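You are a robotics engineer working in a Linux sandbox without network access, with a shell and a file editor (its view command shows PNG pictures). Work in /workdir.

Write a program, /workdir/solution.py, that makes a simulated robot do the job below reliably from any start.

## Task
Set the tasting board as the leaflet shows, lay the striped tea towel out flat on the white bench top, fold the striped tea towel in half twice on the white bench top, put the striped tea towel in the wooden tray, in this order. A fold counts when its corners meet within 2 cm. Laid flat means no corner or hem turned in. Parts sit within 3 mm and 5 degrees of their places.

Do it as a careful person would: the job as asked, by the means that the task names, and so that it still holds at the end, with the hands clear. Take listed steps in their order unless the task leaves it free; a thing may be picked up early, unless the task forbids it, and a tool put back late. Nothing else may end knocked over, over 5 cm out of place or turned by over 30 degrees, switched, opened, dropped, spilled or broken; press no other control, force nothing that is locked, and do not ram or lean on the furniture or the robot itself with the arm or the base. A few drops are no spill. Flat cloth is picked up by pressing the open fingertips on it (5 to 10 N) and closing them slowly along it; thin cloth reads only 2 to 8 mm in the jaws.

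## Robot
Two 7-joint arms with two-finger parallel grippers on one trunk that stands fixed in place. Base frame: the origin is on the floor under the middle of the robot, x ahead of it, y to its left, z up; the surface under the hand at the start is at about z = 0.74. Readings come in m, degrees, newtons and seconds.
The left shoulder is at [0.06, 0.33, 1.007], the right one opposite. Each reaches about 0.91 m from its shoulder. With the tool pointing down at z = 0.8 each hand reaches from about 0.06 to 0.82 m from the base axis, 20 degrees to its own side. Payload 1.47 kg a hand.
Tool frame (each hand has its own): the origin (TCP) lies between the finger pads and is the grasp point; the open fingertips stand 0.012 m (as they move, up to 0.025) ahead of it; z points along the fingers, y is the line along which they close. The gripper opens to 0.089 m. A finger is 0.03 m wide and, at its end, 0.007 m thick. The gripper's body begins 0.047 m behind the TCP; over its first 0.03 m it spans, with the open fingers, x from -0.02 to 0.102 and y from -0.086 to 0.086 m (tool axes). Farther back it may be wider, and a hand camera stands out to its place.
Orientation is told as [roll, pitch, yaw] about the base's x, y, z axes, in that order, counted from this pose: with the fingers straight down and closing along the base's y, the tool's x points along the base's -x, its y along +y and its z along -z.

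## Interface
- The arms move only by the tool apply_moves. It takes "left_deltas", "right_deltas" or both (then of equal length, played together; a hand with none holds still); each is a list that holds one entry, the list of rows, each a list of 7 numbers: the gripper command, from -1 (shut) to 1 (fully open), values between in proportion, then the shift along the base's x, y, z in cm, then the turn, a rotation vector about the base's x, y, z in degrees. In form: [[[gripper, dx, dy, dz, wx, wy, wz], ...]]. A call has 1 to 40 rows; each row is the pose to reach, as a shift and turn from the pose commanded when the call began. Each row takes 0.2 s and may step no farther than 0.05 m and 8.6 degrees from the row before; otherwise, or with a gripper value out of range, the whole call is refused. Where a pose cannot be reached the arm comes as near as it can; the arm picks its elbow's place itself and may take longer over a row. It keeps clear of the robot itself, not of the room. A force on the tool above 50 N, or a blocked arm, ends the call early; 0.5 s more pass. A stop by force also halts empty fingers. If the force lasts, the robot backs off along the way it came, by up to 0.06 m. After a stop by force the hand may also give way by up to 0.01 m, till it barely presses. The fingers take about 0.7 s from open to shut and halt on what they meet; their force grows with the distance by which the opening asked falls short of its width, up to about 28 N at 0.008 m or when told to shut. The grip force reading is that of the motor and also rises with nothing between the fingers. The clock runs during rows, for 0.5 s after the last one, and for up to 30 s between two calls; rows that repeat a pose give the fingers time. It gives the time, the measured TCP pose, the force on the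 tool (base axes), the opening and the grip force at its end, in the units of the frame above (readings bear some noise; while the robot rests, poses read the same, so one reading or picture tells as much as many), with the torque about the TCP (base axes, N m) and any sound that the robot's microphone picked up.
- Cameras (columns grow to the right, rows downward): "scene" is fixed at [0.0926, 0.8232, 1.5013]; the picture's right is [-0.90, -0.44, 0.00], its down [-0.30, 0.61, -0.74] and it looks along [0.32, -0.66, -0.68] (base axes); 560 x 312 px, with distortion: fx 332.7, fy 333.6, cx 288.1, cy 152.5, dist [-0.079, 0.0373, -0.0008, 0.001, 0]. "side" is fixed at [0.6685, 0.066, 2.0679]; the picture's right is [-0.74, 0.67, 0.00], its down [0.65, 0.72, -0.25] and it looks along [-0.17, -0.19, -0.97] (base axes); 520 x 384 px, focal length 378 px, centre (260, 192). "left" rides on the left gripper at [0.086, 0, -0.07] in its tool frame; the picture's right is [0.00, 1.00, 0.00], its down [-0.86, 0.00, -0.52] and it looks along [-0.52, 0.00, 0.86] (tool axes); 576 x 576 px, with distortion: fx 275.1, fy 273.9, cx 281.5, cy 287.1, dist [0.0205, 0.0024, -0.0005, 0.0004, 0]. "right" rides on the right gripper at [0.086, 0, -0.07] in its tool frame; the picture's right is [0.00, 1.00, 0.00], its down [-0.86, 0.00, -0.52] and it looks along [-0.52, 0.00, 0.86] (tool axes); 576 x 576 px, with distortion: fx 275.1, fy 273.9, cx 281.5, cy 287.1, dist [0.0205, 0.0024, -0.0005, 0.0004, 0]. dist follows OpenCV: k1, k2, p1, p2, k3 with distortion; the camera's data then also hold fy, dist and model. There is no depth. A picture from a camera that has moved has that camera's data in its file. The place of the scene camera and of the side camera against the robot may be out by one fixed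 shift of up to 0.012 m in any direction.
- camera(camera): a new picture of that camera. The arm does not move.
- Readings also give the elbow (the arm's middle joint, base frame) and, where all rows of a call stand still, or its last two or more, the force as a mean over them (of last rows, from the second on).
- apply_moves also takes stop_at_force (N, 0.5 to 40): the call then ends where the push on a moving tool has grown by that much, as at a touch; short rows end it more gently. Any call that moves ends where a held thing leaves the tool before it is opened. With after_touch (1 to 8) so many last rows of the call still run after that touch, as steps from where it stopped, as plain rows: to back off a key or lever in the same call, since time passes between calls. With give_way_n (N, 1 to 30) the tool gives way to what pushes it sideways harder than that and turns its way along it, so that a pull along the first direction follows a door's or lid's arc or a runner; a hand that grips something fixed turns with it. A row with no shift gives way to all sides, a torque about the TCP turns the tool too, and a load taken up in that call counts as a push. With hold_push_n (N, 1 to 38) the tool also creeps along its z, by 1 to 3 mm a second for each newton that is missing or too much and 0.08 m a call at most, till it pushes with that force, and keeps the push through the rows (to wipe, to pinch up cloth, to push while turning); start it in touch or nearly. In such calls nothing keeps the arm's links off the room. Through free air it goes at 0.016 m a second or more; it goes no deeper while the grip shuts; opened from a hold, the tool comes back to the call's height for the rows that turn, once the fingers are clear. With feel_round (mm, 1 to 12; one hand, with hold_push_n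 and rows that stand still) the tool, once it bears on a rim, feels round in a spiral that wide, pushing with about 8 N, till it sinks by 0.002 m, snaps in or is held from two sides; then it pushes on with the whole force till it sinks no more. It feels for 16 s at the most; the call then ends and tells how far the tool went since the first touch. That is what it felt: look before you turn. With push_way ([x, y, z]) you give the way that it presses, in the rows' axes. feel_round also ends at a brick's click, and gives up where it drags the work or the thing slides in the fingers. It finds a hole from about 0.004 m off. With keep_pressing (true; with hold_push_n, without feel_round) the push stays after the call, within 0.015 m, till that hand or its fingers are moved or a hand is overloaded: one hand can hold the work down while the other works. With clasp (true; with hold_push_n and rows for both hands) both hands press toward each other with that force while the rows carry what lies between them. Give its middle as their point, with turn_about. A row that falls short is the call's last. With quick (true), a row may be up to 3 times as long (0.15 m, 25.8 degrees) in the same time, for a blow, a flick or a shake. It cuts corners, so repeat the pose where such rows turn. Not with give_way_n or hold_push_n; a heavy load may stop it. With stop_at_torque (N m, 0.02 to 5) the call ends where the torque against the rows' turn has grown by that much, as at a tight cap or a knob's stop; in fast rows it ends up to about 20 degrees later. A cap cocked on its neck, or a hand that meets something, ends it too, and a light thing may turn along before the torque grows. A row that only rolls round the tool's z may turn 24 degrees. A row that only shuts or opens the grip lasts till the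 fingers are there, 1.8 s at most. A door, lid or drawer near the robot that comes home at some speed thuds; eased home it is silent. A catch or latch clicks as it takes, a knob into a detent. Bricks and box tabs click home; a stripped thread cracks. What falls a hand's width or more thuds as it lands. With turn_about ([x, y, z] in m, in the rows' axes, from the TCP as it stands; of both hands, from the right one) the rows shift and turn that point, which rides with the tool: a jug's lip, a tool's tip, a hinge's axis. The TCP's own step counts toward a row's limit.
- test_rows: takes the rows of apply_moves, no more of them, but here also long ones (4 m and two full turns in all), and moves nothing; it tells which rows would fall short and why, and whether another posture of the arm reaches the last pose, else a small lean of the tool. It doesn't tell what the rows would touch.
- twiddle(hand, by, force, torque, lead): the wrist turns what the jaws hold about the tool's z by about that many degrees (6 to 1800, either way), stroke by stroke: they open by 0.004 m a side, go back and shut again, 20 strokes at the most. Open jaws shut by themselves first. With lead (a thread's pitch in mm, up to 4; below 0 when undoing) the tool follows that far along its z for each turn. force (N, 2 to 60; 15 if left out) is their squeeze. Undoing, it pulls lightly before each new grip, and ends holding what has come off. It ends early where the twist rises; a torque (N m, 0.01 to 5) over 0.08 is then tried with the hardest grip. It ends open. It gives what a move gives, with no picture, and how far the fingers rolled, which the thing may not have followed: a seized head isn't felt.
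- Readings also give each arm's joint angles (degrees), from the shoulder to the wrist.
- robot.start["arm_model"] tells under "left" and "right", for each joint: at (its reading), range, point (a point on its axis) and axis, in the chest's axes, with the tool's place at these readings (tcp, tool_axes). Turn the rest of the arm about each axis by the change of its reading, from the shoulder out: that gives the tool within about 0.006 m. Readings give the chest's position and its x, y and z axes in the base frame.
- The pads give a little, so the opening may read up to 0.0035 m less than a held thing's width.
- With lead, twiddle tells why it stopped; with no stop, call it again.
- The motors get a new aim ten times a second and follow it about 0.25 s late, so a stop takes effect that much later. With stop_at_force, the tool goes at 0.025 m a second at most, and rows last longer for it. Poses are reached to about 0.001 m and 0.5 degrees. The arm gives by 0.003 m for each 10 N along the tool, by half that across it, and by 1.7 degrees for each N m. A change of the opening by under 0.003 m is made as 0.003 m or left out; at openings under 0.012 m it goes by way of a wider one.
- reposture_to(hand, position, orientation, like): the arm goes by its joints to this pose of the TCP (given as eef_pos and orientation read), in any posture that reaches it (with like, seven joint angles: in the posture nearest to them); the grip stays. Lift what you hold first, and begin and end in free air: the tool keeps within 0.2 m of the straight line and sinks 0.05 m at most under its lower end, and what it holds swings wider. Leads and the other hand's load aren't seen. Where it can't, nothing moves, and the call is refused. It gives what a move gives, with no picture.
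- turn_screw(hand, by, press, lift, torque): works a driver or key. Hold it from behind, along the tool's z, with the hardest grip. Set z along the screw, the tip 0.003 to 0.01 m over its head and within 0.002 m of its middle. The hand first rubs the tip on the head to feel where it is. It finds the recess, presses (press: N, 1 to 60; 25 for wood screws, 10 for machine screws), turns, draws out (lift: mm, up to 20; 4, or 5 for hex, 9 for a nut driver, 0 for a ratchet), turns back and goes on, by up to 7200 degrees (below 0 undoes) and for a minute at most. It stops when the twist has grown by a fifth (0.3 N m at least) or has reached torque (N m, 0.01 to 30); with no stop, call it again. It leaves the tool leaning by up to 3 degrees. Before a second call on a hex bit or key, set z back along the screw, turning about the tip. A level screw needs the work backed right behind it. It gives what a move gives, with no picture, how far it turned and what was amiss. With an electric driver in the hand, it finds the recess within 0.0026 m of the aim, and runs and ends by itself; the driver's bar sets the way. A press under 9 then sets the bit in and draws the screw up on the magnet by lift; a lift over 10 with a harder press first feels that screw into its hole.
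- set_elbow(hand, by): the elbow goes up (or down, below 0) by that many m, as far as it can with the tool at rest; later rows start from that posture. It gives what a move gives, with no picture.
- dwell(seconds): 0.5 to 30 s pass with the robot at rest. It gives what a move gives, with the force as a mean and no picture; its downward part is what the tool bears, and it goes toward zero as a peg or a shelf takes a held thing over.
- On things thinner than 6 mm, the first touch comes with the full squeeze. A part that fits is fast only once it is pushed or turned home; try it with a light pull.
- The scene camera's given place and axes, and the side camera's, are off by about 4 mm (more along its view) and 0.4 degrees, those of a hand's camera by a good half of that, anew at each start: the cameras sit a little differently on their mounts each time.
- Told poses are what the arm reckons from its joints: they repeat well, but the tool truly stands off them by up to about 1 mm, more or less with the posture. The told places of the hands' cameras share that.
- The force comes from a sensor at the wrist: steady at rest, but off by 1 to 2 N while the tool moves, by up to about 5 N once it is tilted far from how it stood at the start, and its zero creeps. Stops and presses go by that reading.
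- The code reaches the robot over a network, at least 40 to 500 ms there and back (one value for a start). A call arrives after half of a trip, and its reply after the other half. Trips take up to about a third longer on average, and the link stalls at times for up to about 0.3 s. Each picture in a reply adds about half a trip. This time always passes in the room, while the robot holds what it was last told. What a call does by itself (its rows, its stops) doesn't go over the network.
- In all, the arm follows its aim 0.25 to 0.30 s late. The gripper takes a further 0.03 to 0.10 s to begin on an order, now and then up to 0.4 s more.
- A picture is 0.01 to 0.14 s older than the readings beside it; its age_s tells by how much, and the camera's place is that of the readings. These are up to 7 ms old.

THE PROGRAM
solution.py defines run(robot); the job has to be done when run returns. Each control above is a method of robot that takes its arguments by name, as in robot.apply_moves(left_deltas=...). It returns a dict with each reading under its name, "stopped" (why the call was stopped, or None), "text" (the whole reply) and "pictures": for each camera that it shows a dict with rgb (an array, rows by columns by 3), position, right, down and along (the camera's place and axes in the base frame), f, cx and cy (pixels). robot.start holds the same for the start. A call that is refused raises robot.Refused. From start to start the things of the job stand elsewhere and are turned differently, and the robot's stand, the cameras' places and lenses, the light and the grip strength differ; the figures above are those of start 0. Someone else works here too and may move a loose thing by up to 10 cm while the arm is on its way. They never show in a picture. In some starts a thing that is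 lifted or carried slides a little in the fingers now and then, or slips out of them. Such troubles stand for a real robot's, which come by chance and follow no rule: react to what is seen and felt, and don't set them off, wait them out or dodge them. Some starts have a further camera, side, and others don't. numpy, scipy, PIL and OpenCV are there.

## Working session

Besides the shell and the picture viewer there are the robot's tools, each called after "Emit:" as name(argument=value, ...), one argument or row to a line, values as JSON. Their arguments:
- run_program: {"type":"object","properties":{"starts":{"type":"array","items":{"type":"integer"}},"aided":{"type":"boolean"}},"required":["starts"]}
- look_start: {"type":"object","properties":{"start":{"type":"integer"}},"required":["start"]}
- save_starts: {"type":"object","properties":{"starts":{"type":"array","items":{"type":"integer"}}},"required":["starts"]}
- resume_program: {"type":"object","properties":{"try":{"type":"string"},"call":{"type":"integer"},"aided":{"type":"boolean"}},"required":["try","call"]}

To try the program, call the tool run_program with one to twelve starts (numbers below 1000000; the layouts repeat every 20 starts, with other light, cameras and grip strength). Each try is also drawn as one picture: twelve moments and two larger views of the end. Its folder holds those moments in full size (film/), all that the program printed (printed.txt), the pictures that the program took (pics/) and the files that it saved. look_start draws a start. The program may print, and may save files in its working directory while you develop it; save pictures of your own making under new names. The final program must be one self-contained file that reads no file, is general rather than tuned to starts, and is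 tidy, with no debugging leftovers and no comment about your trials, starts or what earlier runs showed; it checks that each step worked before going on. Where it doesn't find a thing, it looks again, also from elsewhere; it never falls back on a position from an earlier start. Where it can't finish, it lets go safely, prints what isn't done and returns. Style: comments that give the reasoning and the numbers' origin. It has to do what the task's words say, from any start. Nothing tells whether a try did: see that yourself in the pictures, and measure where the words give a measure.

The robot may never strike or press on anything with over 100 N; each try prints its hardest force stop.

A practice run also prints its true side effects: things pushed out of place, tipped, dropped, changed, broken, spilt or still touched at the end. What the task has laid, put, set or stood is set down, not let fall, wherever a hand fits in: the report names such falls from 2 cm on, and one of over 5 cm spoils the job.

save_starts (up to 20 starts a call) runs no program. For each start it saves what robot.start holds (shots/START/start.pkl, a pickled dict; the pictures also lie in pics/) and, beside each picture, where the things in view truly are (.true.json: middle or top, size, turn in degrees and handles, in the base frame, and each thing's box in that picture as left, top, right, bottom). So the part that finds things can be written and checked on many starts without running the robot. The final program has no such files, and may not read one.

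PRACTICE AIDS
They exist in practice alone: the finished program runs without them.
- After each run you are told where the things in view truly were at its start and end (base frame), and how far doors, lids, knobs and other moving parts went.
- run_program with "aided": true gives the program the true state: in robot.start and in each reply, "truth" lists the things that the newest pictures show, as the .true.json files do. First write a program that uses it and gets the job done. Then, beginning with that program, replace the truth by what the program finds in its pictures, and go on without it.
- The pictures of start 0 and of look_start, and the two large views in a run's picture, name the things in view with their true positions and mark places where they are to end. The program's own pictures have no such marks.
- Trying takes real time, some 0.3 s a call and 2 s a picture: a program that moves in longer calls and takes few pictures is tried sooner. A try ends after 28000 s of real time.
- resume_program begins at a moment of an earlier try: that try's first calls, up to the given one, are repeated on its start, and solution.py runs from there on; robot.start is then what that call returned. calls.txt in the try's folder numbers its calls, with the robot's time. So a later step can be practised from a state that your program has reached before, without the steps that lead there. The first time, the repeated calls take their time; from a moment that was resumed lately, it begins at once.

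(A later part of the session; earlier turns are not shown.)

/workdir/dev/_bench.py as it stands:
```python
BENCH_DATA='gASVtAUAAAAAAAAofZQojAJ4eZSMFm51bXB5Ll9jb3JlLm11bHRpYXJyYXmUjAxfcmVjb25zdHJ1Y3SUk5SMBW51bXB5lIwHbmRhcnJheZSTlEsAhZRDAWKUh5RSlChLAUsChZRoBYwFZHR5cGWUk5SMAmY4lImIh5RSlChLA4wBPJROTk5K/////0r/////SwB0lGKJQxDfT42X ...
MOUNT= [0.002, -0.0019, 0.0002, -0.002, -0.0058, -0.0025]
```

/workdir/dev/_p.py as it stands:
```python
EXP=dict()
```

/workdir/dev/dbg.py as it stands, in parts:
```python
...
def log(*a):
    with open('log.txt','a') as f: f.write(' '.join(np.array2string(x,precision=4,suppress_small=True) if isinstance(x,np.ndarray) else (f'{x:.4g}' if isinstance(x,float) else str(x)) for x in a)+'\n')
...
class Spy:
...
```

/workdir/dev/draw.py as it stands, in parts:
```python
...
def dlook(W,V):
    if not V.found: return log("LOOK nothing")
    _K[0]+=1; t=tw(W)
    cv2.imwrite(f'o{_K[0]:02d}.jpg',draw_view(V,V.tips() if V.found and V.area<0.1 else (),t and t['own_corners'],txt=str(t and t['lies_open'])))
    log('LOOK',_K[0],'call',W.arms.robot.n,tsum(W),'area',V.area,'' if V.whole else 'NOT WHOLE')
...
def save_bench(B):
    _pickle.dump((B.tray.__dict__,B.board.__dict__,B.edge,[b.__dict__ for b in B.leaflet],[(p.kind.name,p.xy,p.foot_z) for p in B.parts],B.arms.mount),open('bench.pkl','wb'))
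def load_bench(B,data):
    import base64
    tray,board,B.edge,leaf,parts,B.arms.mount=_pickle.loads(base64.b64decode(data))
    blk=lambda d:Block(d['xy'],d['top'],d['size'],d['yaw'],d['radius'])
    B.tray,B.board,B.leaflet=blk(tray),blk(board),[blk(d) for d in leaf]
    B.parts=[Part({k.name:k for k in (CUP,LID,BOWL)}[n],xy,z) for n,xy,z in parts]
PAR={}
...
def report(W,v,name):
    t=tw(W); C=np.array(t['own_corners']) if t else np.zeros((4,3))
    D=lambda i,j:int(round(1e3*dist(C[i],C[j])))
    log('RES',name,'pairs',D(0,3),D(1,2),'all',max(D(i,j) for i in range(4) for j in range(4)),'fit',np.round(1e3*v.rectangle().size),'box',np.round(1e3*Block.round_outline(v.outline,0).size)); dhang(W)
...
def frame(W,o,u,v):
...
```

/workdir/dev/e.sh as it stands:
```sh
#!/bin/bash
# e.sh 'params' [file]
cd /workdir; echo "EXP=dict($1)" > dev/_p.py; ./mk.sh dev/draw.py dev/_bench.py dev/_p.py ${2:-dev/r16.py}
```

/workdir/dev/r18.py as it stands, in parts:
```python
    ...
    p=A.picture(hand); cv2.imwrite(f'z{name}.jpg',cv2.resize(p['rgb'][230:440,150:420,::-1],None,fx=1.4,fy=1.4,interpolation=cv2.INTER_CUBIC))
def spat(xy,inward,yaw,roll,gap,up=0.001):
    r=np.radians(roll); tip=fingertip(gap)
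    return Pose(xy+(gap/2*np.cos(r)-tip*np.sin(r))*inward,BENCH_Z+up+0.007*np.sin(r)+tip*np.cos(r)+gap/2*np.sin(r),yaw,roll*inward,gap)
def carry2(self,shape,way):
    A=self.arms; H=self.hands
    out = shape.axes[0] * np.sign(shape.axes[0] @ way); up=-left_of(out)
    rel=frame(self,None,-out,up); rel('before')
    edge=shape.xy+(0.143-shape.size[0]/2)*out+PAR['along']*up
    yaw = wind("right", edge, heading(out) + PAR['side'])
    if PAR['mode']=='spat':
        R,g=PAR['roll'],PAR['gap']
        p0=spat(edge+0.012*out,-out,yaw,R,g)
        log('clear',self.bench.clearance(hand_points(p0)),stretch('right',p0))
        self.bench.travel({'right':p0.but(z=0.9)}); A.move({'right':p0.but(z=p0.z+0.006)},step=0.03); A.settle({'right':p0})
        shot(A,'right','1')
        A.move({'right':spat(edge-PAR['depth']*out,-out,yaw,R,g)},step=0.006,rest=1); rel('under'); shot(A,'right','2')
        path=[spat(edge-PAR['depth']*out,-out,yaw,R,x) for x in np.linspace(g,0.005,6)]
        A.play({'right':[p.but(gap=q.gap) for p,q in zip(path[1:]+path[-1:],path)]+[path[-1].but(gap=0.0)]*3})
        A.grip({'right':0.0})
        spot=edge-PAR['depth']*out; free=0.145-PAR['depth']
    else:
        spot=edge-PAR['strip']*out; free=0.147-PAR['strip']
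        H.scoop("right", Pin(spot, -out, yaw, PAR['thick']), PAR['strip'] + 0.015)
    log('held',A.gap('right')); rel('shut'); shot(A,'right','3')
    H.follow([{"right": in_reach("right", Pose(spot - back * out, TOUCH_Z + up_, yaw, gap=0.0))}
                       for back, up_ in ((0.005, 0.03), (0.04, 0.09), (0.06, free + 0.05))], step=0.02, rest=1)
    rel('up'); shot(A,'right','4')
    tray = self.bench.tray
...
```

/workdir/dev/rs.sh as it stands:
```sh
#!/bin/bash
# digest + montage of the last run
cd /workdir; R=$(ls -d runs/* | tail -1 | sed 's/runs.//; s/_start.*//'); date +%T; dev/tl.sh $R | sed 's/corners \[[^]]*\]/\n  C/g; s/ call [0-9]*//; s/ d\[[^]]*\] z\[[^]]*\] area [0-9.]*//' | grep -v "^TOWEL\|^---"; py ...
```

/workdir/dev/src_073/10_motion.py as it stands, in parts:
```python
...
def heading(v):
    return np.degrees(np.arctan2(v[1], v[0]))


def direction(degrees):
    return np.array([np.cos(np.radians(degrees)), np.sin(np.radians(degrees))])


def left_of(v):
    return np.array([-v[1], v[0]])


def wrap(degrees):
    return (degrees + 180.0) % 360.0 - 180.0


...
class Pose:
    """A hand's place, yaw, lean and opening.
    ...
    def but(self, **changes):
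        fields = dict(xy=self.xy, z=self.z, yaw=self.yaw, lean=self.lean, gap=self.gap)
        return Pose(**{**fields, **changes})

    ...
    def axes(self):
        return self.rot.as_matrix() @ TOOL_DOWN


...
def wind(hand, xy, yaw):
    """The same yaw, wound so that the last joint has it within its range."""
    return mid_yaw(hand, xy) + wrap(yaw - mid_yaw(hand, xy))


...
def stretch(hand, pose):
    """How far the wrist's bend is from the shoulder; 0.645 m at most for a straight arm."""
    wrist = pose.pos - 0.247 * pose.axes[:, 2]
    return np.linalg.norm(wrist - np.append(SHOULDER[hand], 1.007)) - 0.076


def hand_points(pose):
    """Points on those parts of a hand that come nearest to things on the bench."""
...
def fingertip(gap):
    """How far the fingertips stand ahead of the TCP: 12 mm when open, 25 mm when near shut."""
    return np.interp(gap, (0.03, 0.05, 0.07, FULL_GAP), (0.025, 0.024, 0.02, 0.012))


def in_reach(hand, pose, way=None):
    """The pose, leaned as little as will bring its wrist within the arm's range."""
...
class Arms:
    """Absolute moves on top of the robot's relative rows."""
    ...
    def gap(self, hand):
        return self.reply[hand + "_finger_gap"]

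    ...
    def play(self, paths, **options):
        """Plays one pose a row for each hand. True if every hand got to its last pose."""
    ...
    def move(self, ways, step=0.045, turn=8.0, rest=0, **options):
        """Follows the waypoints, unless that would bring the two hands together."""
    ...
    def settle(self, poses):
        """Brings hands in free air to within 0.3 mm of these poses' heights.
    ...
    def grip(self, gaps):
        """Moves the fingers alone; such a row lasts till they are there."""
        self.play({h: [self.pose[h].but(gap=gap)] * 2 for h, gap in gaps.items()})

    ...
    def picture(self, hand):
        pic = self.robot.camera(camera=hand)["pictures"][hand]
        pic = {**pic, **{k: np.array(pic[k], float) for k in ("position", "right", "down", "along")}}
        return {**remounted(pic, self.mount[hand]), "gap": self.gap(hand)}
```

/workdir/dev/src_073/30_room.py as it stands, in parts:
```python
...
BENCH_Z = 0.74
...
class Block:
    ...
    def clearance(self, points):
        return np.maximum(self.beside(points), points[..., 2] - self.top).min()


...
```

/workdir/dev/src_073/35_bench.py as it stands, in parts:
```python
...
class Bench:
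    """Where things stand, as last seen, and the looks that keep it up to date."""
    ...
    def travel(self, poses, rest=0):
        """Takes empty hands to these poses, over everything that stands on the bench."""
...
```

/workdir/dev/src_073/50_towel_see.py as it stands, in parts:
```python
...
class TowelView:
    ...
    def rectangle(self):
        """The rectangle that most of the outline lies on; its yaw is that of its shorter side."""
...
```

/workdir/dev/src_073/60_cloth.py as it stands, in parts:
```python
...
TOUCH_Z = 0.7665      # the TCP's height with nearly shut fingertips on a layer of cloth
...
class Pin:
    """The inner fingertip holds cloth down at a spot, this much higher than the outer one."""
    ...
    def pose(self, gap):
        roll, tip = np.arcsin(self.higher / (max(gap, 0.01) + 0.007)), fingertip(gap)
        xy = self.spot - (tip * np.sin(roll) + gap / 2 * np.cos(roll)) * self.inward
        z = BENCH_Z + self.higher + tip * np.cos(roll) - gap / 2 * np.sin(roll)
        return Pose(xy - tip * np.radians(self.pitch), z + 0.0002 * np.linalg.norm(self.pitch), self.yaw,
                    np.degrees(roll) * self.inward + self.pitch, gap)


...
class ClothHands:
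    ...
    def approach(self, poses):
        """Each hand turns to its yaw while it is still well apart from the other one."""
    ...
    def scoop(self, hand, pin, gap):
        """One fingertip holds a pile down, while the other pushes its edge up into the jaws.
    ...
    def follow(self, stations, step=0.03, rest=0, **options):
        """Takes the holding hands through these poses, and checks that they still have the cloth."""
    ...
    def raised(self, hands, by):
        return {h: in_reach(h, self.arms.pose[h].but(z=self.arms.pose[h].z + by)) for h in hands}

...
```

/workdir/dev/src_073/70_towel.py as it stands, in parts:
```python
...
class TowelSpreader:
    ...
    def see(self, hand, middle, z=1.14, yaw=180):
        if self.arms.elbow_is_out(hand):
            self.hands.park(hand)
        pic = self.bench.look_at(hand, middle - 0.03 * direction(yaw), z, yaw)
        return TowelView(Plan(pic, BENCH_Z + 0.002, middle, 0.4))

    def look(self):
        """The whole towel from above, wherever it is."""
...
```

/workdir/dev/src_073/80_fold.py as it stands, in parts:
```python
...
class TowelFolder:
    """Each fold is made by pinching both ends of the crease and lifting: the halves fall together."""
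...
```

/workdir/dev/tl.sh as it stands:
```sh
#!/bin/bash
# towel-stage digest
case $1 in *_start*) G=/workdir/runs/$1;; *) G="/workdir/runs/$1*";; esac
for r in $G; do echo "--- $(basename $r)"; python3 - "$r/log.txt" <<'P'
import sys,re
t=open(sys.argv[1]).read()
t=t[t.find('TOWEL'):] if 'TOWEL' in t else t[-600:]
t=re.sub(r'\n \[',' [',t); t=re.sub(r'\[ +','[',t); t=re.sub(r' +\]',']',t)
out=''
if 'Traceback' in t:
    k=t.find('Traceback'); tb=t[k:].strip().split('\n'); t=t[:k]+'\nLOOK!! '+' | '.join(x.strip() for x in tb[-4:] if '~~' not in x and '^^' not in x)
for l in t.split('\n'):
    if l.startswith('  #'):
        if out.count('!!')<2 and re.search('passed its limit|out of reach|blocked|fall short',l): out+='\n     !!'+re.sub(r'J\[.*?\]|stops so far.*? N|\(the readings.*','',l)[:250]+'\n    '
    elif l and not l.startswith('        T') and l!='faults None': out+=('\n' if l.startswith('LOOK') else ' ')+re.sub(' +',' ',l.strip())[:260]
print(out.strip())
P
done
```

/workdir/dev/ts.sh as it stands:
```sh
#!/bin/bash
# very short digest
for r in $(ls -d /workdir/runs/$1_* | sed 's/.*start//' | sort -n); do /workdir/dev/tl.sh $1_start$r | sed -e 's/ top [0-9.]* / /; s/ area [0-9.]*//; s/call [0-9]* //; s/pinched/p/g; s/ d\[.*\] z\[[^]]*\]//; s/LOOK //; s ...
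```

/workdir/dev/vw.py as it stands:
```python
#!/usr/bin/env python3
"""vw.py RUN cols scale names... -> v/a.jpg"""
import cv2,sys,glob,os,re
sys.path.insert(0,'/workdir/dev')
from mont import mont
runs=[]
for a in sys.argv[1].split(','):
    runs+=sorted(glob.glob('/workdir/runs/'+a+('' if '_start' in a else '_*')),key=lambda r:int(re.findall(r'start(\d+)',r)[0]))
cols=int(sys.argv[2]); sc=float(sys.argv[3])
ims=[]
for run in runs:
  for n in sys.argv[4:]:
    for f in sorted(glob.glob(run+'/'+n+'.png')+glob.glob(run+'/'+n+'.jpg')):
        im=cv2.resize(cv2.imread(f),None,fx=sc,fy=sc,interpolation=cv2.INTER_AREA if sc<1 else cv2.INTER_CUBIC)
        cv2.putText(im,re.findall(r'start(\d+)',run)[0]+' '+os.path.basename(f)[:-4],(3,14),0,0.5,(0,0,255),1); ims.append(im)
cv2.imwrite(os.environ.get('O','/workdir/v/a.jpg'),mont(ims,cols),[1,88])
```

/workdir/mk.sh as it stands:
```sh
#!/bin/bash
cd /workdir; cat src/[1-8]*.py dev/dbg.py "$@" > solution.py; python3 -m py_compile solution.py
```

Emit:
resume_program(
  try="076_start13",
  call=201,
  aided=true,
)

```text
start 13: the program ran to its end; ended at 516 s after 18 calls; force stops 0; side effects: none; picture: runs/081_start13/film.png
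truly, at the start (base frame, m): tasting board middle [0.631, 0.199, 0.749], turned -5.0 degrees; brewing cup middle [0.652, 0.419, 0.768], turned 30.0 degrees; china lid middle [0.712, 0.511, 0.754], turned -106.0 degrees; tasting bowl middle [0.485, 0.395, 0.759], turned -62.0 degrees; tasting bowl middle [0.459, 0.487, 0.759], turned -19.0 degrees; tasting bowl middle [0.446, 0.115, 0.759], turned -171.0 degrees; striped tea towel middle [0.6, -0.014, 0.757], its own corners [[0.501, -0.031, 0.741], [0.583, -0.05, 0.741], [0.686, 0.082, 0.741], [0.561, 0.1, 0.741]], 26% lying open; white bench top top [0.696, -0.01, 0.74], turned -90.0 degrees; towel tray top [0.536, -0.37, 0.745], turned -90.0 degrees; wooden tray middle [0.536, -0.37, 0.752], turned -90.0 degrees
truly, at the end (base frame, m): tasting board middle [0.631, 0.199, 0.749], turned -5.0 degrees; brewing cup middle [0.597, 0.237, 0.779], turned 26.0 degrees; china lid middle [0.597, 0.237, 0.814], turned -109.0 degrees; tasting bowl middle [0.663, 0.161, 0.771], turned -42.0 degrees; tasting bowl middle [0.592, 0.167, 0.771], turned 122.0 degrees; tasting bowl middle [0.669, 0.231, 0.771], turned -62.0 degrees; striped tea towel middle [0.576, -0.325, 0.756], its own corners [[0.675, -0.204, 0.743], [0.624, -0.432, 0.748], [0.649, -0.431, 0.746], [0.676, -0.205, 0.744]], 32% lying open; white bench top top [0.696, -0.01, 0.74], turned -90.0 degrees; towel tray top [0.536, -0.37, 0.745], turned -90.0 degrees; wooden tray middle [0.536, -0.37, 0.752], turned -90.0 degrees
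```

```bash
cd /workdir && dev/rs.sh 5 0.85 'z*' o02
```

```text
20:53:41
LOOK 1 open 0.27 top 0.763 RES f2 pairs 11 9 all 12 fit [141. 196.] box [143. 202.] 
  C (-4,7,-2) (-2,-2,5) (3,-2,-2) (2,-2,-3)
LOOK before (4,7,2) (-3,0,9) (0,-4,2) (-1,-3,1) scooped 0.0065 held 0.0065
LOOK shut (5,8,2) (-8,-3,7) (2,-3,2) (1,-2,1)
LOOK up (36,26,3) (-33,-19,41) (-36,-22,15) (33,14,1) yaw 90 175.1
LOOK hanging (9,-129,1) (-1,105,59) (-12,107,29) (3,-83,1) 0.0027
LOOK off (19,-114,3) (-32,114,8) (-7,113,6) (20,-113,4)
LOOK 2 open 0.32 top 0.783 RES tray pairs 2 25 all 234 fit [221. 233.] box [224. 240.] 
  C (19,114,-2) (-32,-114,3) (-7,-113,1) (20,113,-1)
```

View /workdir/v/a.jpg

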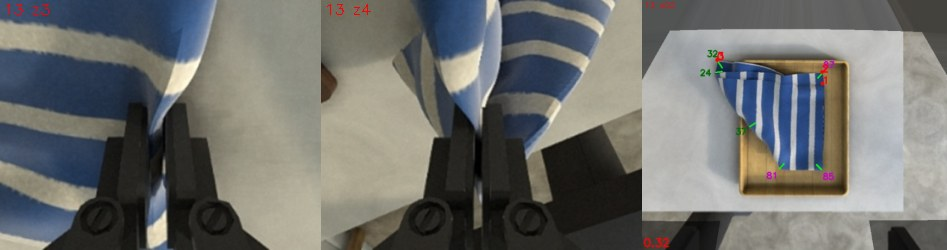

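```bash
cd /workdir && cat > dev/r20.py <<'E'
def shot(A,hand,name):
    p=A.picture(hand); cv2.imwrite(f'z{name}.jpg',cv2.resize(p['rgb'][150:440,100:470,::-1],None,fx=1.0,fy=1.0,interpolation=cv2.INTER_CUBIC))
def swing(self,shape,way):
    A=self.arms; H=self.hands; tray=self.bench.tray
    out = shape.axes[0] * np.sign(shape.axes[0] @ way)
    along = -tray.axes[0] * np.sign(tray.axes[0, 1])
    turn=wrap(heading(along)-heading(out)); goal=tray.xy-(tray.size[0]/2+PAR['standoff']+0.072)*along
    yaw=wind('right',shape.xy,heading(out)+0 +turn/2)-turn/2
    p=Pose(shape.xy,TOUCH_Z+0.003,yaw,gap=0.065); log('swing',turn,goal-shape.xy,yaw)
    H.approach({'right':p})
    p=A.pose['right']
    A.play({'right':[p]*4+[p.but(yaw=p.yaw+t*turn) for t in np.linspace(0,1,17)[1:]]+[p.but(yaw=p.yaw+turn,xy=p.xy+t*(goal-shape.xy)) for t in (*np.linspace(0,1,9)[1:],1)]},hold_push_n=4)
    A.move(H.raised(['right'],0.04),step=0.02)
    return along
def carry4(self,shape,way):
    A=self.arms; H=self.hands; tray=self.bench.tray
    out = shape.axes[0] * np.sign(shape.axes[0] @ way); up=left_of(out)
    rel=frame(self,None,-out,up); rel('before')
    edge=shape.xy+(0.143-shape.size[0]/2)*out+PAR['along']*up
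    yaw = wind("right", edge, heading(out) + PAR['side'])
    spot=edge-PAR['strip']*out; free=0.147-PAR['strip']
    H.scoop("right", Pin(spot, -out, yaw, PAR['thick']), PAR['strip'] + 0.015)
    log('held',A.gap('right')); rel('shut')
    wall=tray.xy-tray.size[0]/2*way+PAR['along']*up
    def P(xy,h,roll):
        r=np.radians(roll); return {'right':in_reach('right',Pose(xy+0.025*np.sin(r)*way,BENCH_Z+h+0.025*np.cos(r),yaw,-roll*way,0.0))}
    h,R=PAR['h'],PAR['R']
    H.follow([P(spot,0.02,0),P(spot+0.01*way,h,R)],step=0.015,rest=2); rel('up'); shot(A,'right','1')
    H.follow([P(wall+0.02*way,h,R)],step=0.015,rest=2); rel('over'); shot(A,'right','2')
    H.follow([P(wall+0.07*way,PAR['h2'],R)],step=0.015,rest=2); rel('mid'); shot(A,'right','3')
    end=tray.xy+PAR['endc']*way+PAR['along']*up
    H.follow([P(end-0.025*way,0.03,PAR['R2']),P(end,0.017,PAR['R2'])],step=0.015,rest=2); rel('in'); shot(A,'right','4'); log(A.gap('right'))
    A.grip({'right':0.02}); p=A.pose['right']
    A.move({'right':[in_reach('right',p.but(xy=p.xy+0.03*way,z=p.z+u)) for u in (0.025,0.07)]},step=0.015); rel('off')
def run(robot):
    S=Spy(robot); A=Arms(S); B=Bench(A); load_bench(B,BENCH_DATA); save_bench(B); A.mount['right']=np.array(MOUNT); log('mount',A.mount['right'])
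    PAR.update(standoff=0.05,along=0.0,side=-90,strip=0.036,thick=0.0045,endc=0.045,h=0.07,h2=0.055,R=30,R2=40); PAR.update(EXP)
    try:
        W=TowelSpreader(B); log('TOWEL call',S.n,EXP)
        F=TowelFolder(W); H=W.hands
        v=W.look(); report(W,v,'f2'); way=direction(150)
        if abs(v.rectangle().axes[0,1])<0.9:
            way=swing(F,v.rectangle(),way); v=W.look(); report(W,v,'sw')
        else: way=-B.tray.axes[0] * np.sign(B.tray.axes[0, 1])
        carry4(F,v.rectangle(),way)
        v=W.see('right',B.tray.xy,1.05); dlook(W,v); report(W,v,'tray')
    except Exception as e:
        import traceback; log(traceback.format_exc())
E
dev/e.sh "" dev/r20.py
```

```text
(no output)
```

Emit:
resume_program(
  try="076_start13",
  call=201,
  aided=true,
)

```text
start 13: the program ran to its end; ended at 542 s after 31 calls; force stops 0; side effects: none; picture: runs/082_start13/film.png
truly, at the start (base frame, m): tasting board middle [0.631, 0.199, 0.749], turned -5.0 degrees; brewing cup middle [0.652, 0.419, 0.768], turned 30.0 degrees; china lid middle [0.712, 0.511, 0.754], turned -106.0 degrees; tasting bowl middle [0.485, 0.395, 0.759], turned -62.0 degrees; tasting bowl middle [0.459, 0.487, 0.759], turned -19.0 degrees; tasting bowl middle [0.446, 0.115, 0.759], turned -171.0 degrees; striped tea towel middle [0.6, -0.014, 0.757], its own corners [[0.501, -0.031, 0.741], [0.583, -0.05, 0.741], [0.686, 0.082, 0.741], [0.561, 0.1, 0.741]], 26% lying open; white bench top top [0.696, -0.01, 0.74], turned -90.0 degrees; towel tray top [0.536, -0.37, 0.745], turned -90.0 degrees; wooden tray middle [0.536, -0.37, 0.752], turned -90.0 degrees
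truly, at the end (base frame, m): tasting board middle [0.631, 0.199, 0.749], turned -5.0 degrees; brewing cup middle [0.597, 0.237, 0.779], turned 26.0 degrees; china lid middle [0.597, 0.237, 0.814], turned -109.0 degrees; tasting bowl middle [0.663, 0.161, 0.771], turned -42.0 degrees; tasting bowl middle [0.592, 0.167, 0.771], turned 122.0 degrees; tasting bowl middle [0.669, 0.231, 0.771], turned -62.0 degrees; striped tea towel middle [0.549, -0.373, 0.75], its own corners [[0.487, -0.265, 0.748], [0.491, -0.285, 0.753], [0.494, -0.27, 0.75], [0.494, -0.267, 0.748]], 26% lying open; white bench top top [0.696, -0.01, 0.74], turned -90.0 degrees; towel tray top [0.536, -0.37, 0.745], turned -90.0 degrees; wooden tray middle [0.536, -0.37, 0.752], turned -90.0 degrees
```

```bash
cd /workdir && dev/rs.sh 6 0.75 'z*' o02 o03
```

```text
20:57:53
LOOK 1 open 0.27 top 0.763 RES f2 pairs 11 9 all 12 fit [141. 196.] box [143. 202.] 
  C (-4,7,-2) (-2,-2,5) (3,-2,-2) (2,-2,-3) swing 121.5 [-0.0213 -0.0626] 148.5
LOOK 2 open 0.27 top 0.762 RES sw pairs 10 9 all 13 fit [142. 194.] box [144. 200.] 
  C (-8,-1,-2) (2,-2,6) (3,3,-2) (2,2,-3)
LOOK before (-7,-4,2) (0,3,10) (4,0,2) (3,0,1) scooped 0.0061 held 0.0061
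LOOK shut (-5,-6,2) (-4,6,7) (5,0,2) (4,0,1)
LOOK up (-1,-5,2) (-5,6,7) (2,-1,4) (5,-1,2)
LOOK over (-3,-5,3) (-4,8,7) (2,-1,4) (4,-2,2)
LOOK mid (-1,-7,2) (-8,7,6) (3,0,4) (5,-1,2)
LOOK in (1,-8,7) (-9,9,12) (3,1,9) (6,-2,8) 0.0037
LOOK off (1,-8,8) (-10,9,13) (3,0,10) (5,-2,8)
LOOK 3 open 0.26 top 0.774 RES tray pairs 7 16 all 21 fit [147. 192.] box [150. 201.] 
  C (-5,7,-2) (-1,-13,3) (3,2,0) (3,5,-2)
```

View /workdir/v/a.jpg

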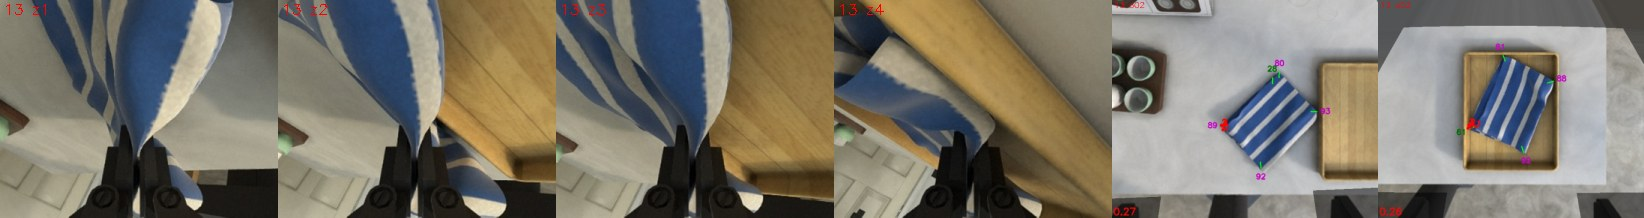

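```bash
cd /workdir && python3 - <<'E'
s=open('dev/r20.py').read()
s=s.replace("""    p=A.pose['right']
    A.play({'right':[p]*4+[""","""    A.play({'right':[A.pose['right']]*10},hold_push_n=4); p=A.pose['right']
    A.play({'right':[p]*1+[""")
s=s.replace("p=Pose(shape.xy,TOUCH_Z+0.003,yaw,gap=0.065)","p=Pose(shape.xy,TOUCH_Z-0.004,yaw,gap=0.065)")
open('dev/r20.py','w').write(s)
E
dev/e.sh "along=-0.025,h=0.055,h2=0.045,endc=0.055" dev/r20.py
```

```text
(no output)
```

Emit:
resume_program(
  try="076_start13",
  call=201,
  aided=true,
)

```text
start 13: the program ran to its end; ended at 545 s after 33 calls; force stops 0; side effects: none; picture: runs/083_start13/film.png
truly, at the start (base frame, m): tasting board middle [0.631, 0.199, 0.749], turned -5.0 degrees; brewing cup middle [0.652, 0.419, 0.768], turned 30.0 degrees; china lid middle [0.712, 0.511, 0.754], turned -106.0 degrees; tasting bowl middle [0.485, 0.395, 0.759], turned -62.0 degrees; tasting bowl middle [0.459, 0.487, 0.759], turned -19.0 degrees; tasting bowl middle [0.446, 0.115, 0.759], turned -171.0 degrees; striped tea towel middle [0.6, -0.014, 0.757], its own corners [[0.501, -0.031, 0.741], [0.583, -0.05, 0.741], [0.686, 0.082, 0.741], [0.561, 0.1, 0.741]], 26% lying open; white bench top top [0.696, -0.01, 0.74], turned -90.0 degrees; towel tray top [0.536, -0.37, 0.745], turned -90.0 degrees; wooden tray middle [0.536, -0.37, 0.752], turned -90.0 degrees
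truly, at the end (base frame, m): tasting board middle [0.631, 0.199, 0.749], turned -5.0 degrees; brewing cup middle [0.597, 0.237, 0.779], turned 26.0 degrees; china lid middle [0.597, 0.237, 0.814], turned -109.0 degrees; tasting bowl middle [0.663, 0.161, 0.771], turned -42.0 degrees; tasting bowl middle [0.592, 0.167, 0.771], turned 122.0 degrees; tasting bowl middle [0.669, 0.231, 0.771], turned -62.0 degrees; striped tea towel middle [0.534, -0.376, 0.749], its own corners [[0.434, -0.299, 0.748], [0.448, -0.322, 0.752], [0.445, -0.308, 0.75], [0.436, -0.3, 0.749]], 28% lying open; white bench top top [0.696, -0.01, 0.74], turned -90.0 degrees; towel tray top [0.536, -0.37, 0.745], turned -90.0 degrees; wooden tray middle [0.536, -0.37, 0.752], turned -90.0 degrees
```

```bash
cd /workdir && dev/rs.sh 6 0.75 'z*' o02 o03
```

```text
21:01:44
LOOK 1 open 0.27 top 0.763 RES f2 pairs 11 9 all 12 fit [141. 196.] box [143. 202.] 
  C (-4,7,-2) (-2,-2,5) (3,-2,-2) (2,-2,-3) swing 121.5 [-0.0213 -0.0626] 148.5
LOOK 2 open 0.26 top 0.763 RES sw pairs 10 9 all 12 fit [140. 193.] box [141. 201.] 
  C (-4,-6,-2) (3,-1,5) (0,5,-2) (1,3,-3)
LOOK before (-7,-4,2) (0,3,9) (4,0,2) (3,1,1) stop 0.0112 scooped 0.0037 held 0.0037
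LOOK shut (-1,-5,2) (-10,2,9) (3,1,4) (9,1,1)
LOOK up (3,-3,2) (-12,2,7) (1,1,4) (9,1,2)
LOOK over (4,-5,3) (-13,4,7) (0,3,5) (8,-2,3)
LOOK mid (4,-6,2) (-9,7,28) (-1,3,9) (5,-4,3)
LOOK in (9,-7,8) (-15,8,12) (0,4,10) (7,-5,9) 0.0031
LOOK off (8,-7,8) (-15,8,12) (-1,4,10) (7,-5,9)
LOOK 3 open 0.28 top 0.767 RES tray pairs 2 14 all 27 fit [157. 196.] box [160. 206.] 
  C (-7,8,-2) (7,-15,2) (4,-1,0) (-5,7,-1)
```

View /workdir/v/a.jpg

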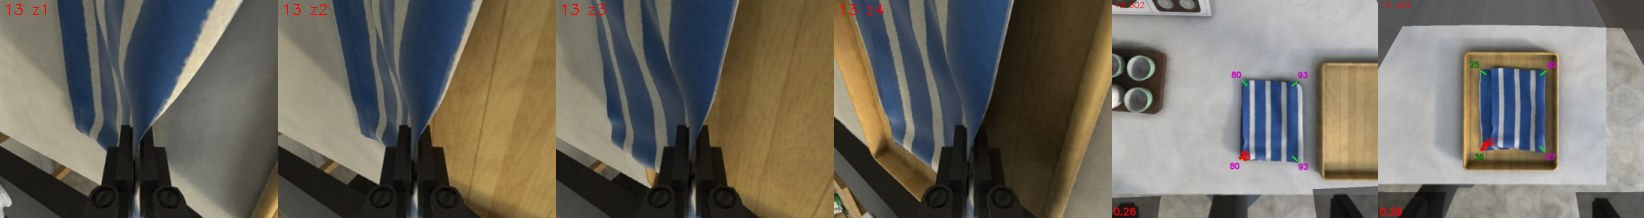

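```bash
cd /workdir && grep -n "camera" runs/083_start13/calls.txt | tail -8; python3 - <<'E'
s=open('dev/r20.py').read()
a=s.index("    spot=edge-PAR['strip']*out"); b=s.index("    log('held'")
s=s[:a]+"""    R,g=PAR['roll'],PAR['gap']
    p0=spat(edge+0.008*out,-out,yaw,R,g)
    log('clear',self.bench.clearance(hand_points(p0)),stretch('right',p0))
    self.bench.travel({'right':p0.but(z=0.9)}); A.move({'right':p0.but(z=p0.z+0.006)},step=0.03); A.settle({'right':p0})
    spot=edge-PAR['depth']*out
    A.move({'right':spat(spot,-out,yaw,R,g,PAR['up'])},step=0.006,rest=1); rel('under'); shot(A,'right','0')
    path=[spat(spot,-out,yaw,R,x,PAR['up']) for x in np.linspace(g,0.004,6)]
    A.play({'right':[p.but(gap=q.gap) for p,q in zip(path[1:]+path[-1:],path)]+[path[-1].but(gap=0.0)]*2})
    A.grip({'right':0.0})
"""+s[b:]
s=s.replace("P(spot,0.02,0),","P(spot,0.02,PAR['roll']),")
s=s.replace("def swing","""def spat(xy,inward,yaw,roll,gap,up=0.001):
    r=np.radians(roll); tip=fingertip(gap)
    return Pose(xy+(gap/2*np.cos(r)-tip*np.sin(r))*inward,BENCH_Z+up+0.007*np.sin(r)+tip*np.cos(r)+gap/2*np.sin(r),yaw,roll*inward,gap)
def swing""")
s=s.replace("h=0.07,h2=0.055,R=30,R2=40","h=0.06,h2=0.05,R=40,R2=40,roll=40,gap=0.035,depth=0.016,up=0.001")
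open('dev/r21.py','w').write(s)
E
dev/e.sh "along=-0.01,endc=0.045" dev/r21.py; grep "LOOK 2" runs/083_start13/log.txt | cut -c1-40
```

```text
201:201 475.2 s camera
203:203 477.7 s camera
213:213 503.9 s camera
220:220 520.6 s camera
222:222 523.9 s camera
224:224 526.3 s camera
226:226 529.3 s camera
234:234 545.0 s camera
LOOK 2 call 12 open 0.26 top 0.763 d[9 2
```

Emit:
resume_program(
  try="083_start13",
  call=213,
  aided=true,
)

```text
start 13: the program ran to its end; ended at 557 s after 27 calls; force stops 0; side effects: none; picture: runs/084_start13/film.png
truly, at the start (base frame, m): tasting board middle [0.631, 0.199, 0.749], turned -5.0 degrees; brewing cup middle [0.652, 0.419, 0.768], turned 30.0 degrees; china lid middle [0.712, 0.511, 0.754], turned -106.0 degrees; tasting bowl middle [0.485, 0.395, 0.759], turned -62.0 degrees; tasting bowl middle [0.459, 0.487, 0.759], turned -19.0 degrees; tasting bowl middle [0.446, 0.115, 0.759], turned -171.0 degrees; striped tea towel middle [0.6, -0.014, 0.757], its own corners [[0.501, -0.031, 0.741], [0.583, -0.05, 0.741], [0.686, 0.082, 0.741], [0.561, 0.1, 0.741]], 26% lying open; white bench top top [0.696, -0.01, 0.74], turned -90.0 degrees; towel tray top [0.536, -0.37, 0.745], turned -90.0 degrees; wooden tray middle [0.536, -0.37, 0.752], turned -90.0 degrees
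truly, at the end (base frame, m): tasting board middle [0.631, 0.199, 0.749], turned -5.0 degrees; brewing cup middle [0.597, 0.237, 0.779], turned 26.0 degrees; china lid middle [0.597, 0.237, 0.814], turned -109.0 degrees; tasting bowl middle [0.663, 0.161, 0.771], turned -42.0 degrees; tasting bowl middle [0.592, 0.167, 0.771], turned 122.0 degrees; tasting bowl middle [0.669, 0.231, 0.771], turned -62.0 degrees; striped tea towel middle [0.535, -0.357, 0.75], its own corners [[0.441, -0.279, 0.747], [0.449, -0.296, 0.752], [0.45, -0.279, 0.75], [0.446, -0.277, 0.748]], 27% lying open; white bench top top [0.696, -0.01, 0.74], turned -90.0 degrees; towel tray top [0.536, -0.37, 0.745], turned -90.0 degrees; wooden tray middle [0.536, -0.37, 0.752], turned -90.0 degrees
```

```bash
cd /workdir && dev/rs.sh 6 0.75 'z*' o02 o03
```

```text
21:05:53
LOOK 1 open 0.26 top 0.763 RES f2 pairs 10 9 all 12 fit [140. 192.] box [143. 199.] 
  C (-4,-6,-2) (3,-1,5) (0,5,-2) (1,3,-3)
LOOK before (-7,-4,2) (0,3,9) (4,0,2) (3,1,1) clear 0.001924 0.3858
LOOK under (-7,-4,2) (-1,3,9) (4,0,2) (3,1,1) held 0.0082
LOOK shut (-4,-5,2) (-7,3,8) (6,1,3) (6,0,1)
LOOK up (-4,-5,2) (-8,4,7) (6,2,3) (5,0,1)
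LOOK over (-4,-5,2) (-7,4,7) (6,2,3) (5,-1,1)
LOOK mid (-2,-6,2) (-8,3,10) (6,4,2) (5,0,1)
LOOK in (4,-6,7) (-13,3,12) (4,3,10) (6,-1,8) 0.0031
LOOK off (4,-6,7) (-13,3,12) (4,3,10) (6,-1,8)
LOOK 2 open 0.27 top 0.769 RES tray pairs 5 17 all 20 fit [150. 196.] box [153. 204.] 
  C (-6,4,-2) (3,-13,3) (4,4,1) (-1,6,-1)
```

View /workdir/v/a.jpg

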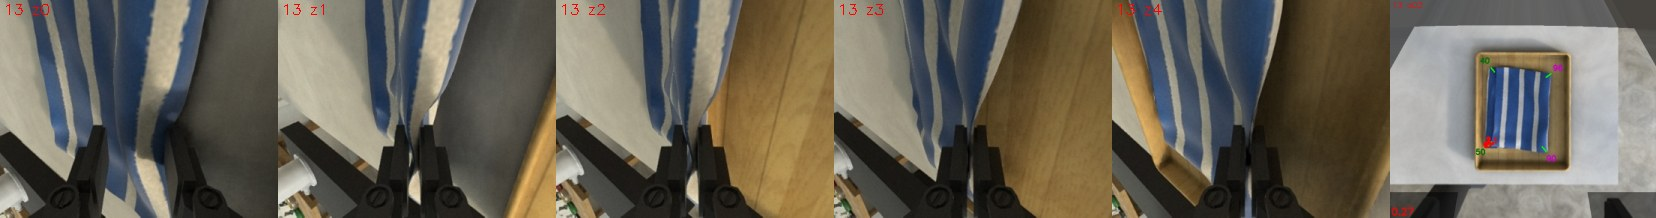

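```bash
cd /workdir && python3 - <<'E'
s=open('dev/r21.py').read()
s=s.replace("path=[spat(spot,-out,yaw,R,x,PAR['up']) for x in np.linspace(g,0.004,6)]","path=[spat(spot-PAR['inw']*t*out,-out,yaw,R,g+t*(0.004-g),PAR['up']+t*PAR['rise']) for t in np.linspace(0,1,6)]")
s=s.replace("P(spot,0.02,PAR['roll']),","P(spot,0.03,PAR['roll']),")
s=s.replace("wall+0.07*way","wall+PAR['far']*way")
s=s.replace("P(end-0.025*way,0.03,PAR['R2']),","")
s=s.replace("up=0.001)","up=0.001,rise=0.012,inw=0.004,far=0.14)",2).replace("gap,up=0.001,rise=0.012,inw=0.004,far=0.14):","gap,up=0.001):")
open('dev/r21.py','w').write(s)
E
dev/e.sh "along=-0.01,endc=0.05,h=0.06,h2=0.055,R2=30" dev/r21.py; grep -c far= solution.py
```

```text
1
```

Emit:
resume_program(
  try="083_start13",
  call=213,
  aided=true,
)

```text
start 13: the program ran to its end; ended at 552 s after 27 calls; force stops 0; side effects: none; picture: runs/085_start13/film.png
truly, at the start (base frame, m): tasting board middle [0.631, 0.199, 0.749], turned -5.0 degrees; brewing cup middle [0.652, 0.419, 0.768], turned 30.0 degrees; china lid middle [0.712, 0.511, 0.754], turned -106.0 degrees; tasting bowl middle [0.485, 0.395, 0.759], turned -62.0 degrees; tasting bowl middle [0.459, 0.487, 0.759], turned -19.0 degrees; tasting bowl middle [0.446, 0.115, 0.759], turned -171.0 degrees; striped tea towel middle [0.6, -0.014, 0.757], its own corners [[0.501, -0.031, 0.741], [0.583, -0.05, 0.741], [0.686, 0.082, 0.741], [0.561, 0.1, 0.741]], 26% lying open; white bench top top [0.696, -0.01, 0.74], turned -90.0 degrees; towel tray top [0.536, -0.37, 0.745], turned -90.0 degrees; wooden tray middle [0.536, -0.37, 0.752], turned -90.0 degrees
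truly, at the end (base frame, m): tasting board middle [0.631, 0.199, 0.749], turned -5.0 degrees; brewing cup middle [0.597, 0.237, 0.779], turned 26.0 degrees; china lid middle [0.597, 0.237, 0.814], turned -109.0 degrees; tasting bowl middle [0.663, 0.161, 0.771], turned -42.0 degrees; tasting bowl middle [0.592, 0.167, 0.771], turned 122.0 degrees; tasting bowl middle [0.669, 0.231, 0.771], turned -62.0 degrees; striped tea towel middle [0.534, -0.363, 0.75], its own corners [[0.436, -0.29, 0.748], [0.446, -0.302, 0.752], [0.447, -0.289, 0.75], [0.44, -0.285, 0.748]], 27% lying open; white bench top top [0.696, -0.01, 0.74], turned -90.0 degrees; towel tray top [0.536, -0.37, 0.745], turned -90.0 degrees; wooden tray middle [0.536, -0.37, 0.752], turned -90.0 degrees
```

```bash
cd /workdir && dev/rs.sh 6 0.75 'z*' o02 o03
```

```text
21:08:44
LOOK 1 open 0.26 top 0.763 RES f2 pairs 10 9 all 12 fit [140. 192.] box [142. 201.] 
  C (-4,-6,-2) (3,-1,5) (0,5,-2) (1,3,-3)
LOOK before (-7,-4,2) (0,3,9) (4,0,2) (3,1,1) clear 0.001924 0.3852
LOOK under (-7,-5,2) (-1,3,9) (4,0,2) (3,1,1) held 0.0099
LOOK shut (-5,-5,2) (-3,4,9) (4,1,3) (5,1,1)
LOOK up (-2,-4,2) (-6,3,6) (3,1,3) (6,0,1)
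LOOK over (-2,-6,2) (-7,3,6) (3,3,4) (6,0,2)
LOOK mid (0,-6,7) (-10,4,12) (4,5,10) (6,-2,8)
LOOK in (1,-6,8) (-10,4,12) (3,5,10) (6,-2,8) 0.0037
LOOK off (1,-6,8) (-10,4,12) (3,5,10) (6,-2,8)
LOOK 2 open 0.27 top 0.769 RES tray pairs 6 13 all 18 fit [150. 196.] box [152. 206.] 
  C (-6,2,-2) (4,-11,2) (5,3,0) (-2,7,-2)
```

View /workdir/v/a.jpg

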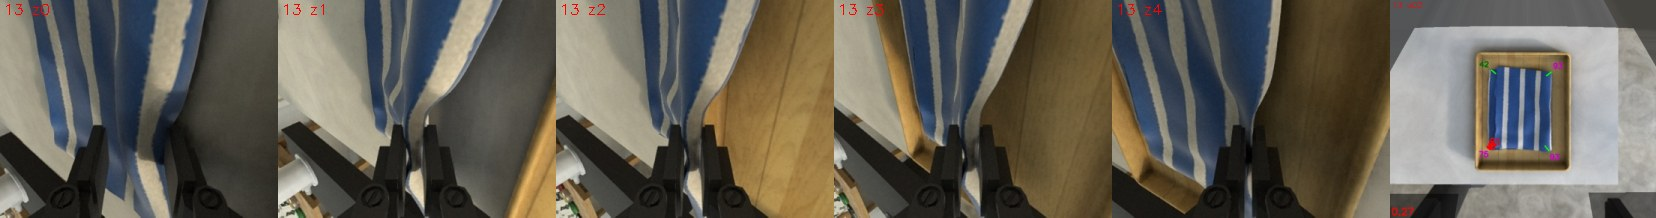

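```bash
cd /workdir && dev/ts.sh 073 120 1500 | grep "^#1 \|^#2 \|^#0 \|^#18 " ; for s in 17 1; do grep -B4 -A1 "EXC an arm" runs/073_start$s/log.txt | cut -c1-420; done; grep -B3 "EXC" runs/073_start2/log.txt | cut -c1-420
```

```text
  #211 506.5s/1252 apply  l n8 [0.3749, -0.2343, 0.7768] [-0.3, 0.0, 14.4] F[0.3, -0.1, 0.4] g0.0485/0.0 J[50, 47, 13, 80, -12, 53, -97] 
  #212 515.8s/1275 apply {'hold_push_n': 7} l n12 [0.3761, -0.2358, 0.7665] [-0.6, 0.0, 14.4] F[-0.5, 1.4, 7.8] g0.0026/5.8 J[50, 49, 13, 80, -12, 52, -97] 
pinched 0.0026
  #213 524.4s/1296 apply  l n40 [0.5303, -0.1982, 1.1752] [37.9, 4.3, -140.0] F[0.7, 0.1, 1.4] g0.0026/5.3 J[62, 20, -17, 73, 5, 48, 84] 
EXC an arm was held up
  #214 528.2s/1308 apply  l n16 [0.5302, -0.1758, 0.7906] [0.1, 0.1, -141.4] F[0.5, -0.3, 1.0] g0.0026/4.9 J[54, 57, -13, 60, 12, 63, 80] 
  #132 323.2s/621 apply {'hold_push_n': 7} l n12 [0.3854, -0.2931, 0.7677] [-0.4, -0.4, -35.8] F[0.2, -1.1, 6.1] g0.0028/5.8 J[40, 72, 51, 51, -51, 73, -135] 
pinched 0.0028
  #133 325.0s/627 apply  l n4 [0.3852, -0.2919, 0.8023] [-1.0, -2.0, -35.8] F[0.0, -0.3, 0.1] g0.0028/5.5 J[38, 68, 52, 56, -50, 72, -134] r n4 [0.6391, -0.4465, 0.871] [-0.5, 0.2, 124.9] F[-0.2, -0.1, 0.0] g0.0053/17.2 J[-15, 28, 5, 95, -2, 56, 45] 
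  #134 334.1s/663 apply  l n40 [0.3533, -0.1931, 0.9988] [1.4, -0.8, -125.6] F[8.3, -15.3, -0.4] g0.0028/5.4 J[45, 24, 19, 80, -8, 74, 120] r n40 [0.5062, -0.4154, 1.0047] [-0.2, -1.0, 121.2] F[-8.6, 14.9, 0.1] g0.0053/17.1 J[-16, -3, 4, 114, 1, 69, 46] 
EXC an arm was held up
  #135 337.2s/673 apply  r n2 [0.503, -0.4066, 1.003] [-0.2, -2.1, 121.8] F[-0.56, 0.85, 0.13] g0.0451/0.1 J[-15, -4, 5, 115, 2, 70, 46] 
   is c1@6
  #167 378.8s/718 apply  l n28 [0.6906, -0.0795, 0.8957] [-0.3, -28.3, 15.9] F[-0.5, 0.2, -0.2] g0.0477/0.1 J[41, 50, -4, 60, -24, 53, -113] 
  #168 381.1s/720 apply  l n8 [0.6586, -0.1299, 0.7793] [-0.4, -28.3, 16.0] F[-0.4, 0.2, 0.2] g0.0477/0.1 J[45, 62, -5, 58, -27, 47, -103] 
EXC a hand did not get to the cloth
--
  #279 698.8s/1375 apply {'hold_push_n': 7} r n12 [0.4511, -0.0498, 0.7673] [0.1, 0.4, 146.5] F[-0.7, -0.6, 5.9] g0.0045/7.6 J[27, 21, 8, 126, -6, 32, 73] 
pinched 0.0045
  #280 700.3s/1380 apply  l n4 [0.3292, 0.0485, 0.8415] [0.0, -0.2, 89.8] F[0.4, -0.2, -0.2] g0.0024/27.8 J[23, -3, 22, 143, 1, 39, -45] r n4 [0.4495, -0.0502, 0.8042] [0.2, 0.3, 146.6] F[-0.3, -0.3, 0.0] g0.0039/5.9 J[27, 16, 8, 125, -4, 38, 72] 
EXC the hands would meet
```

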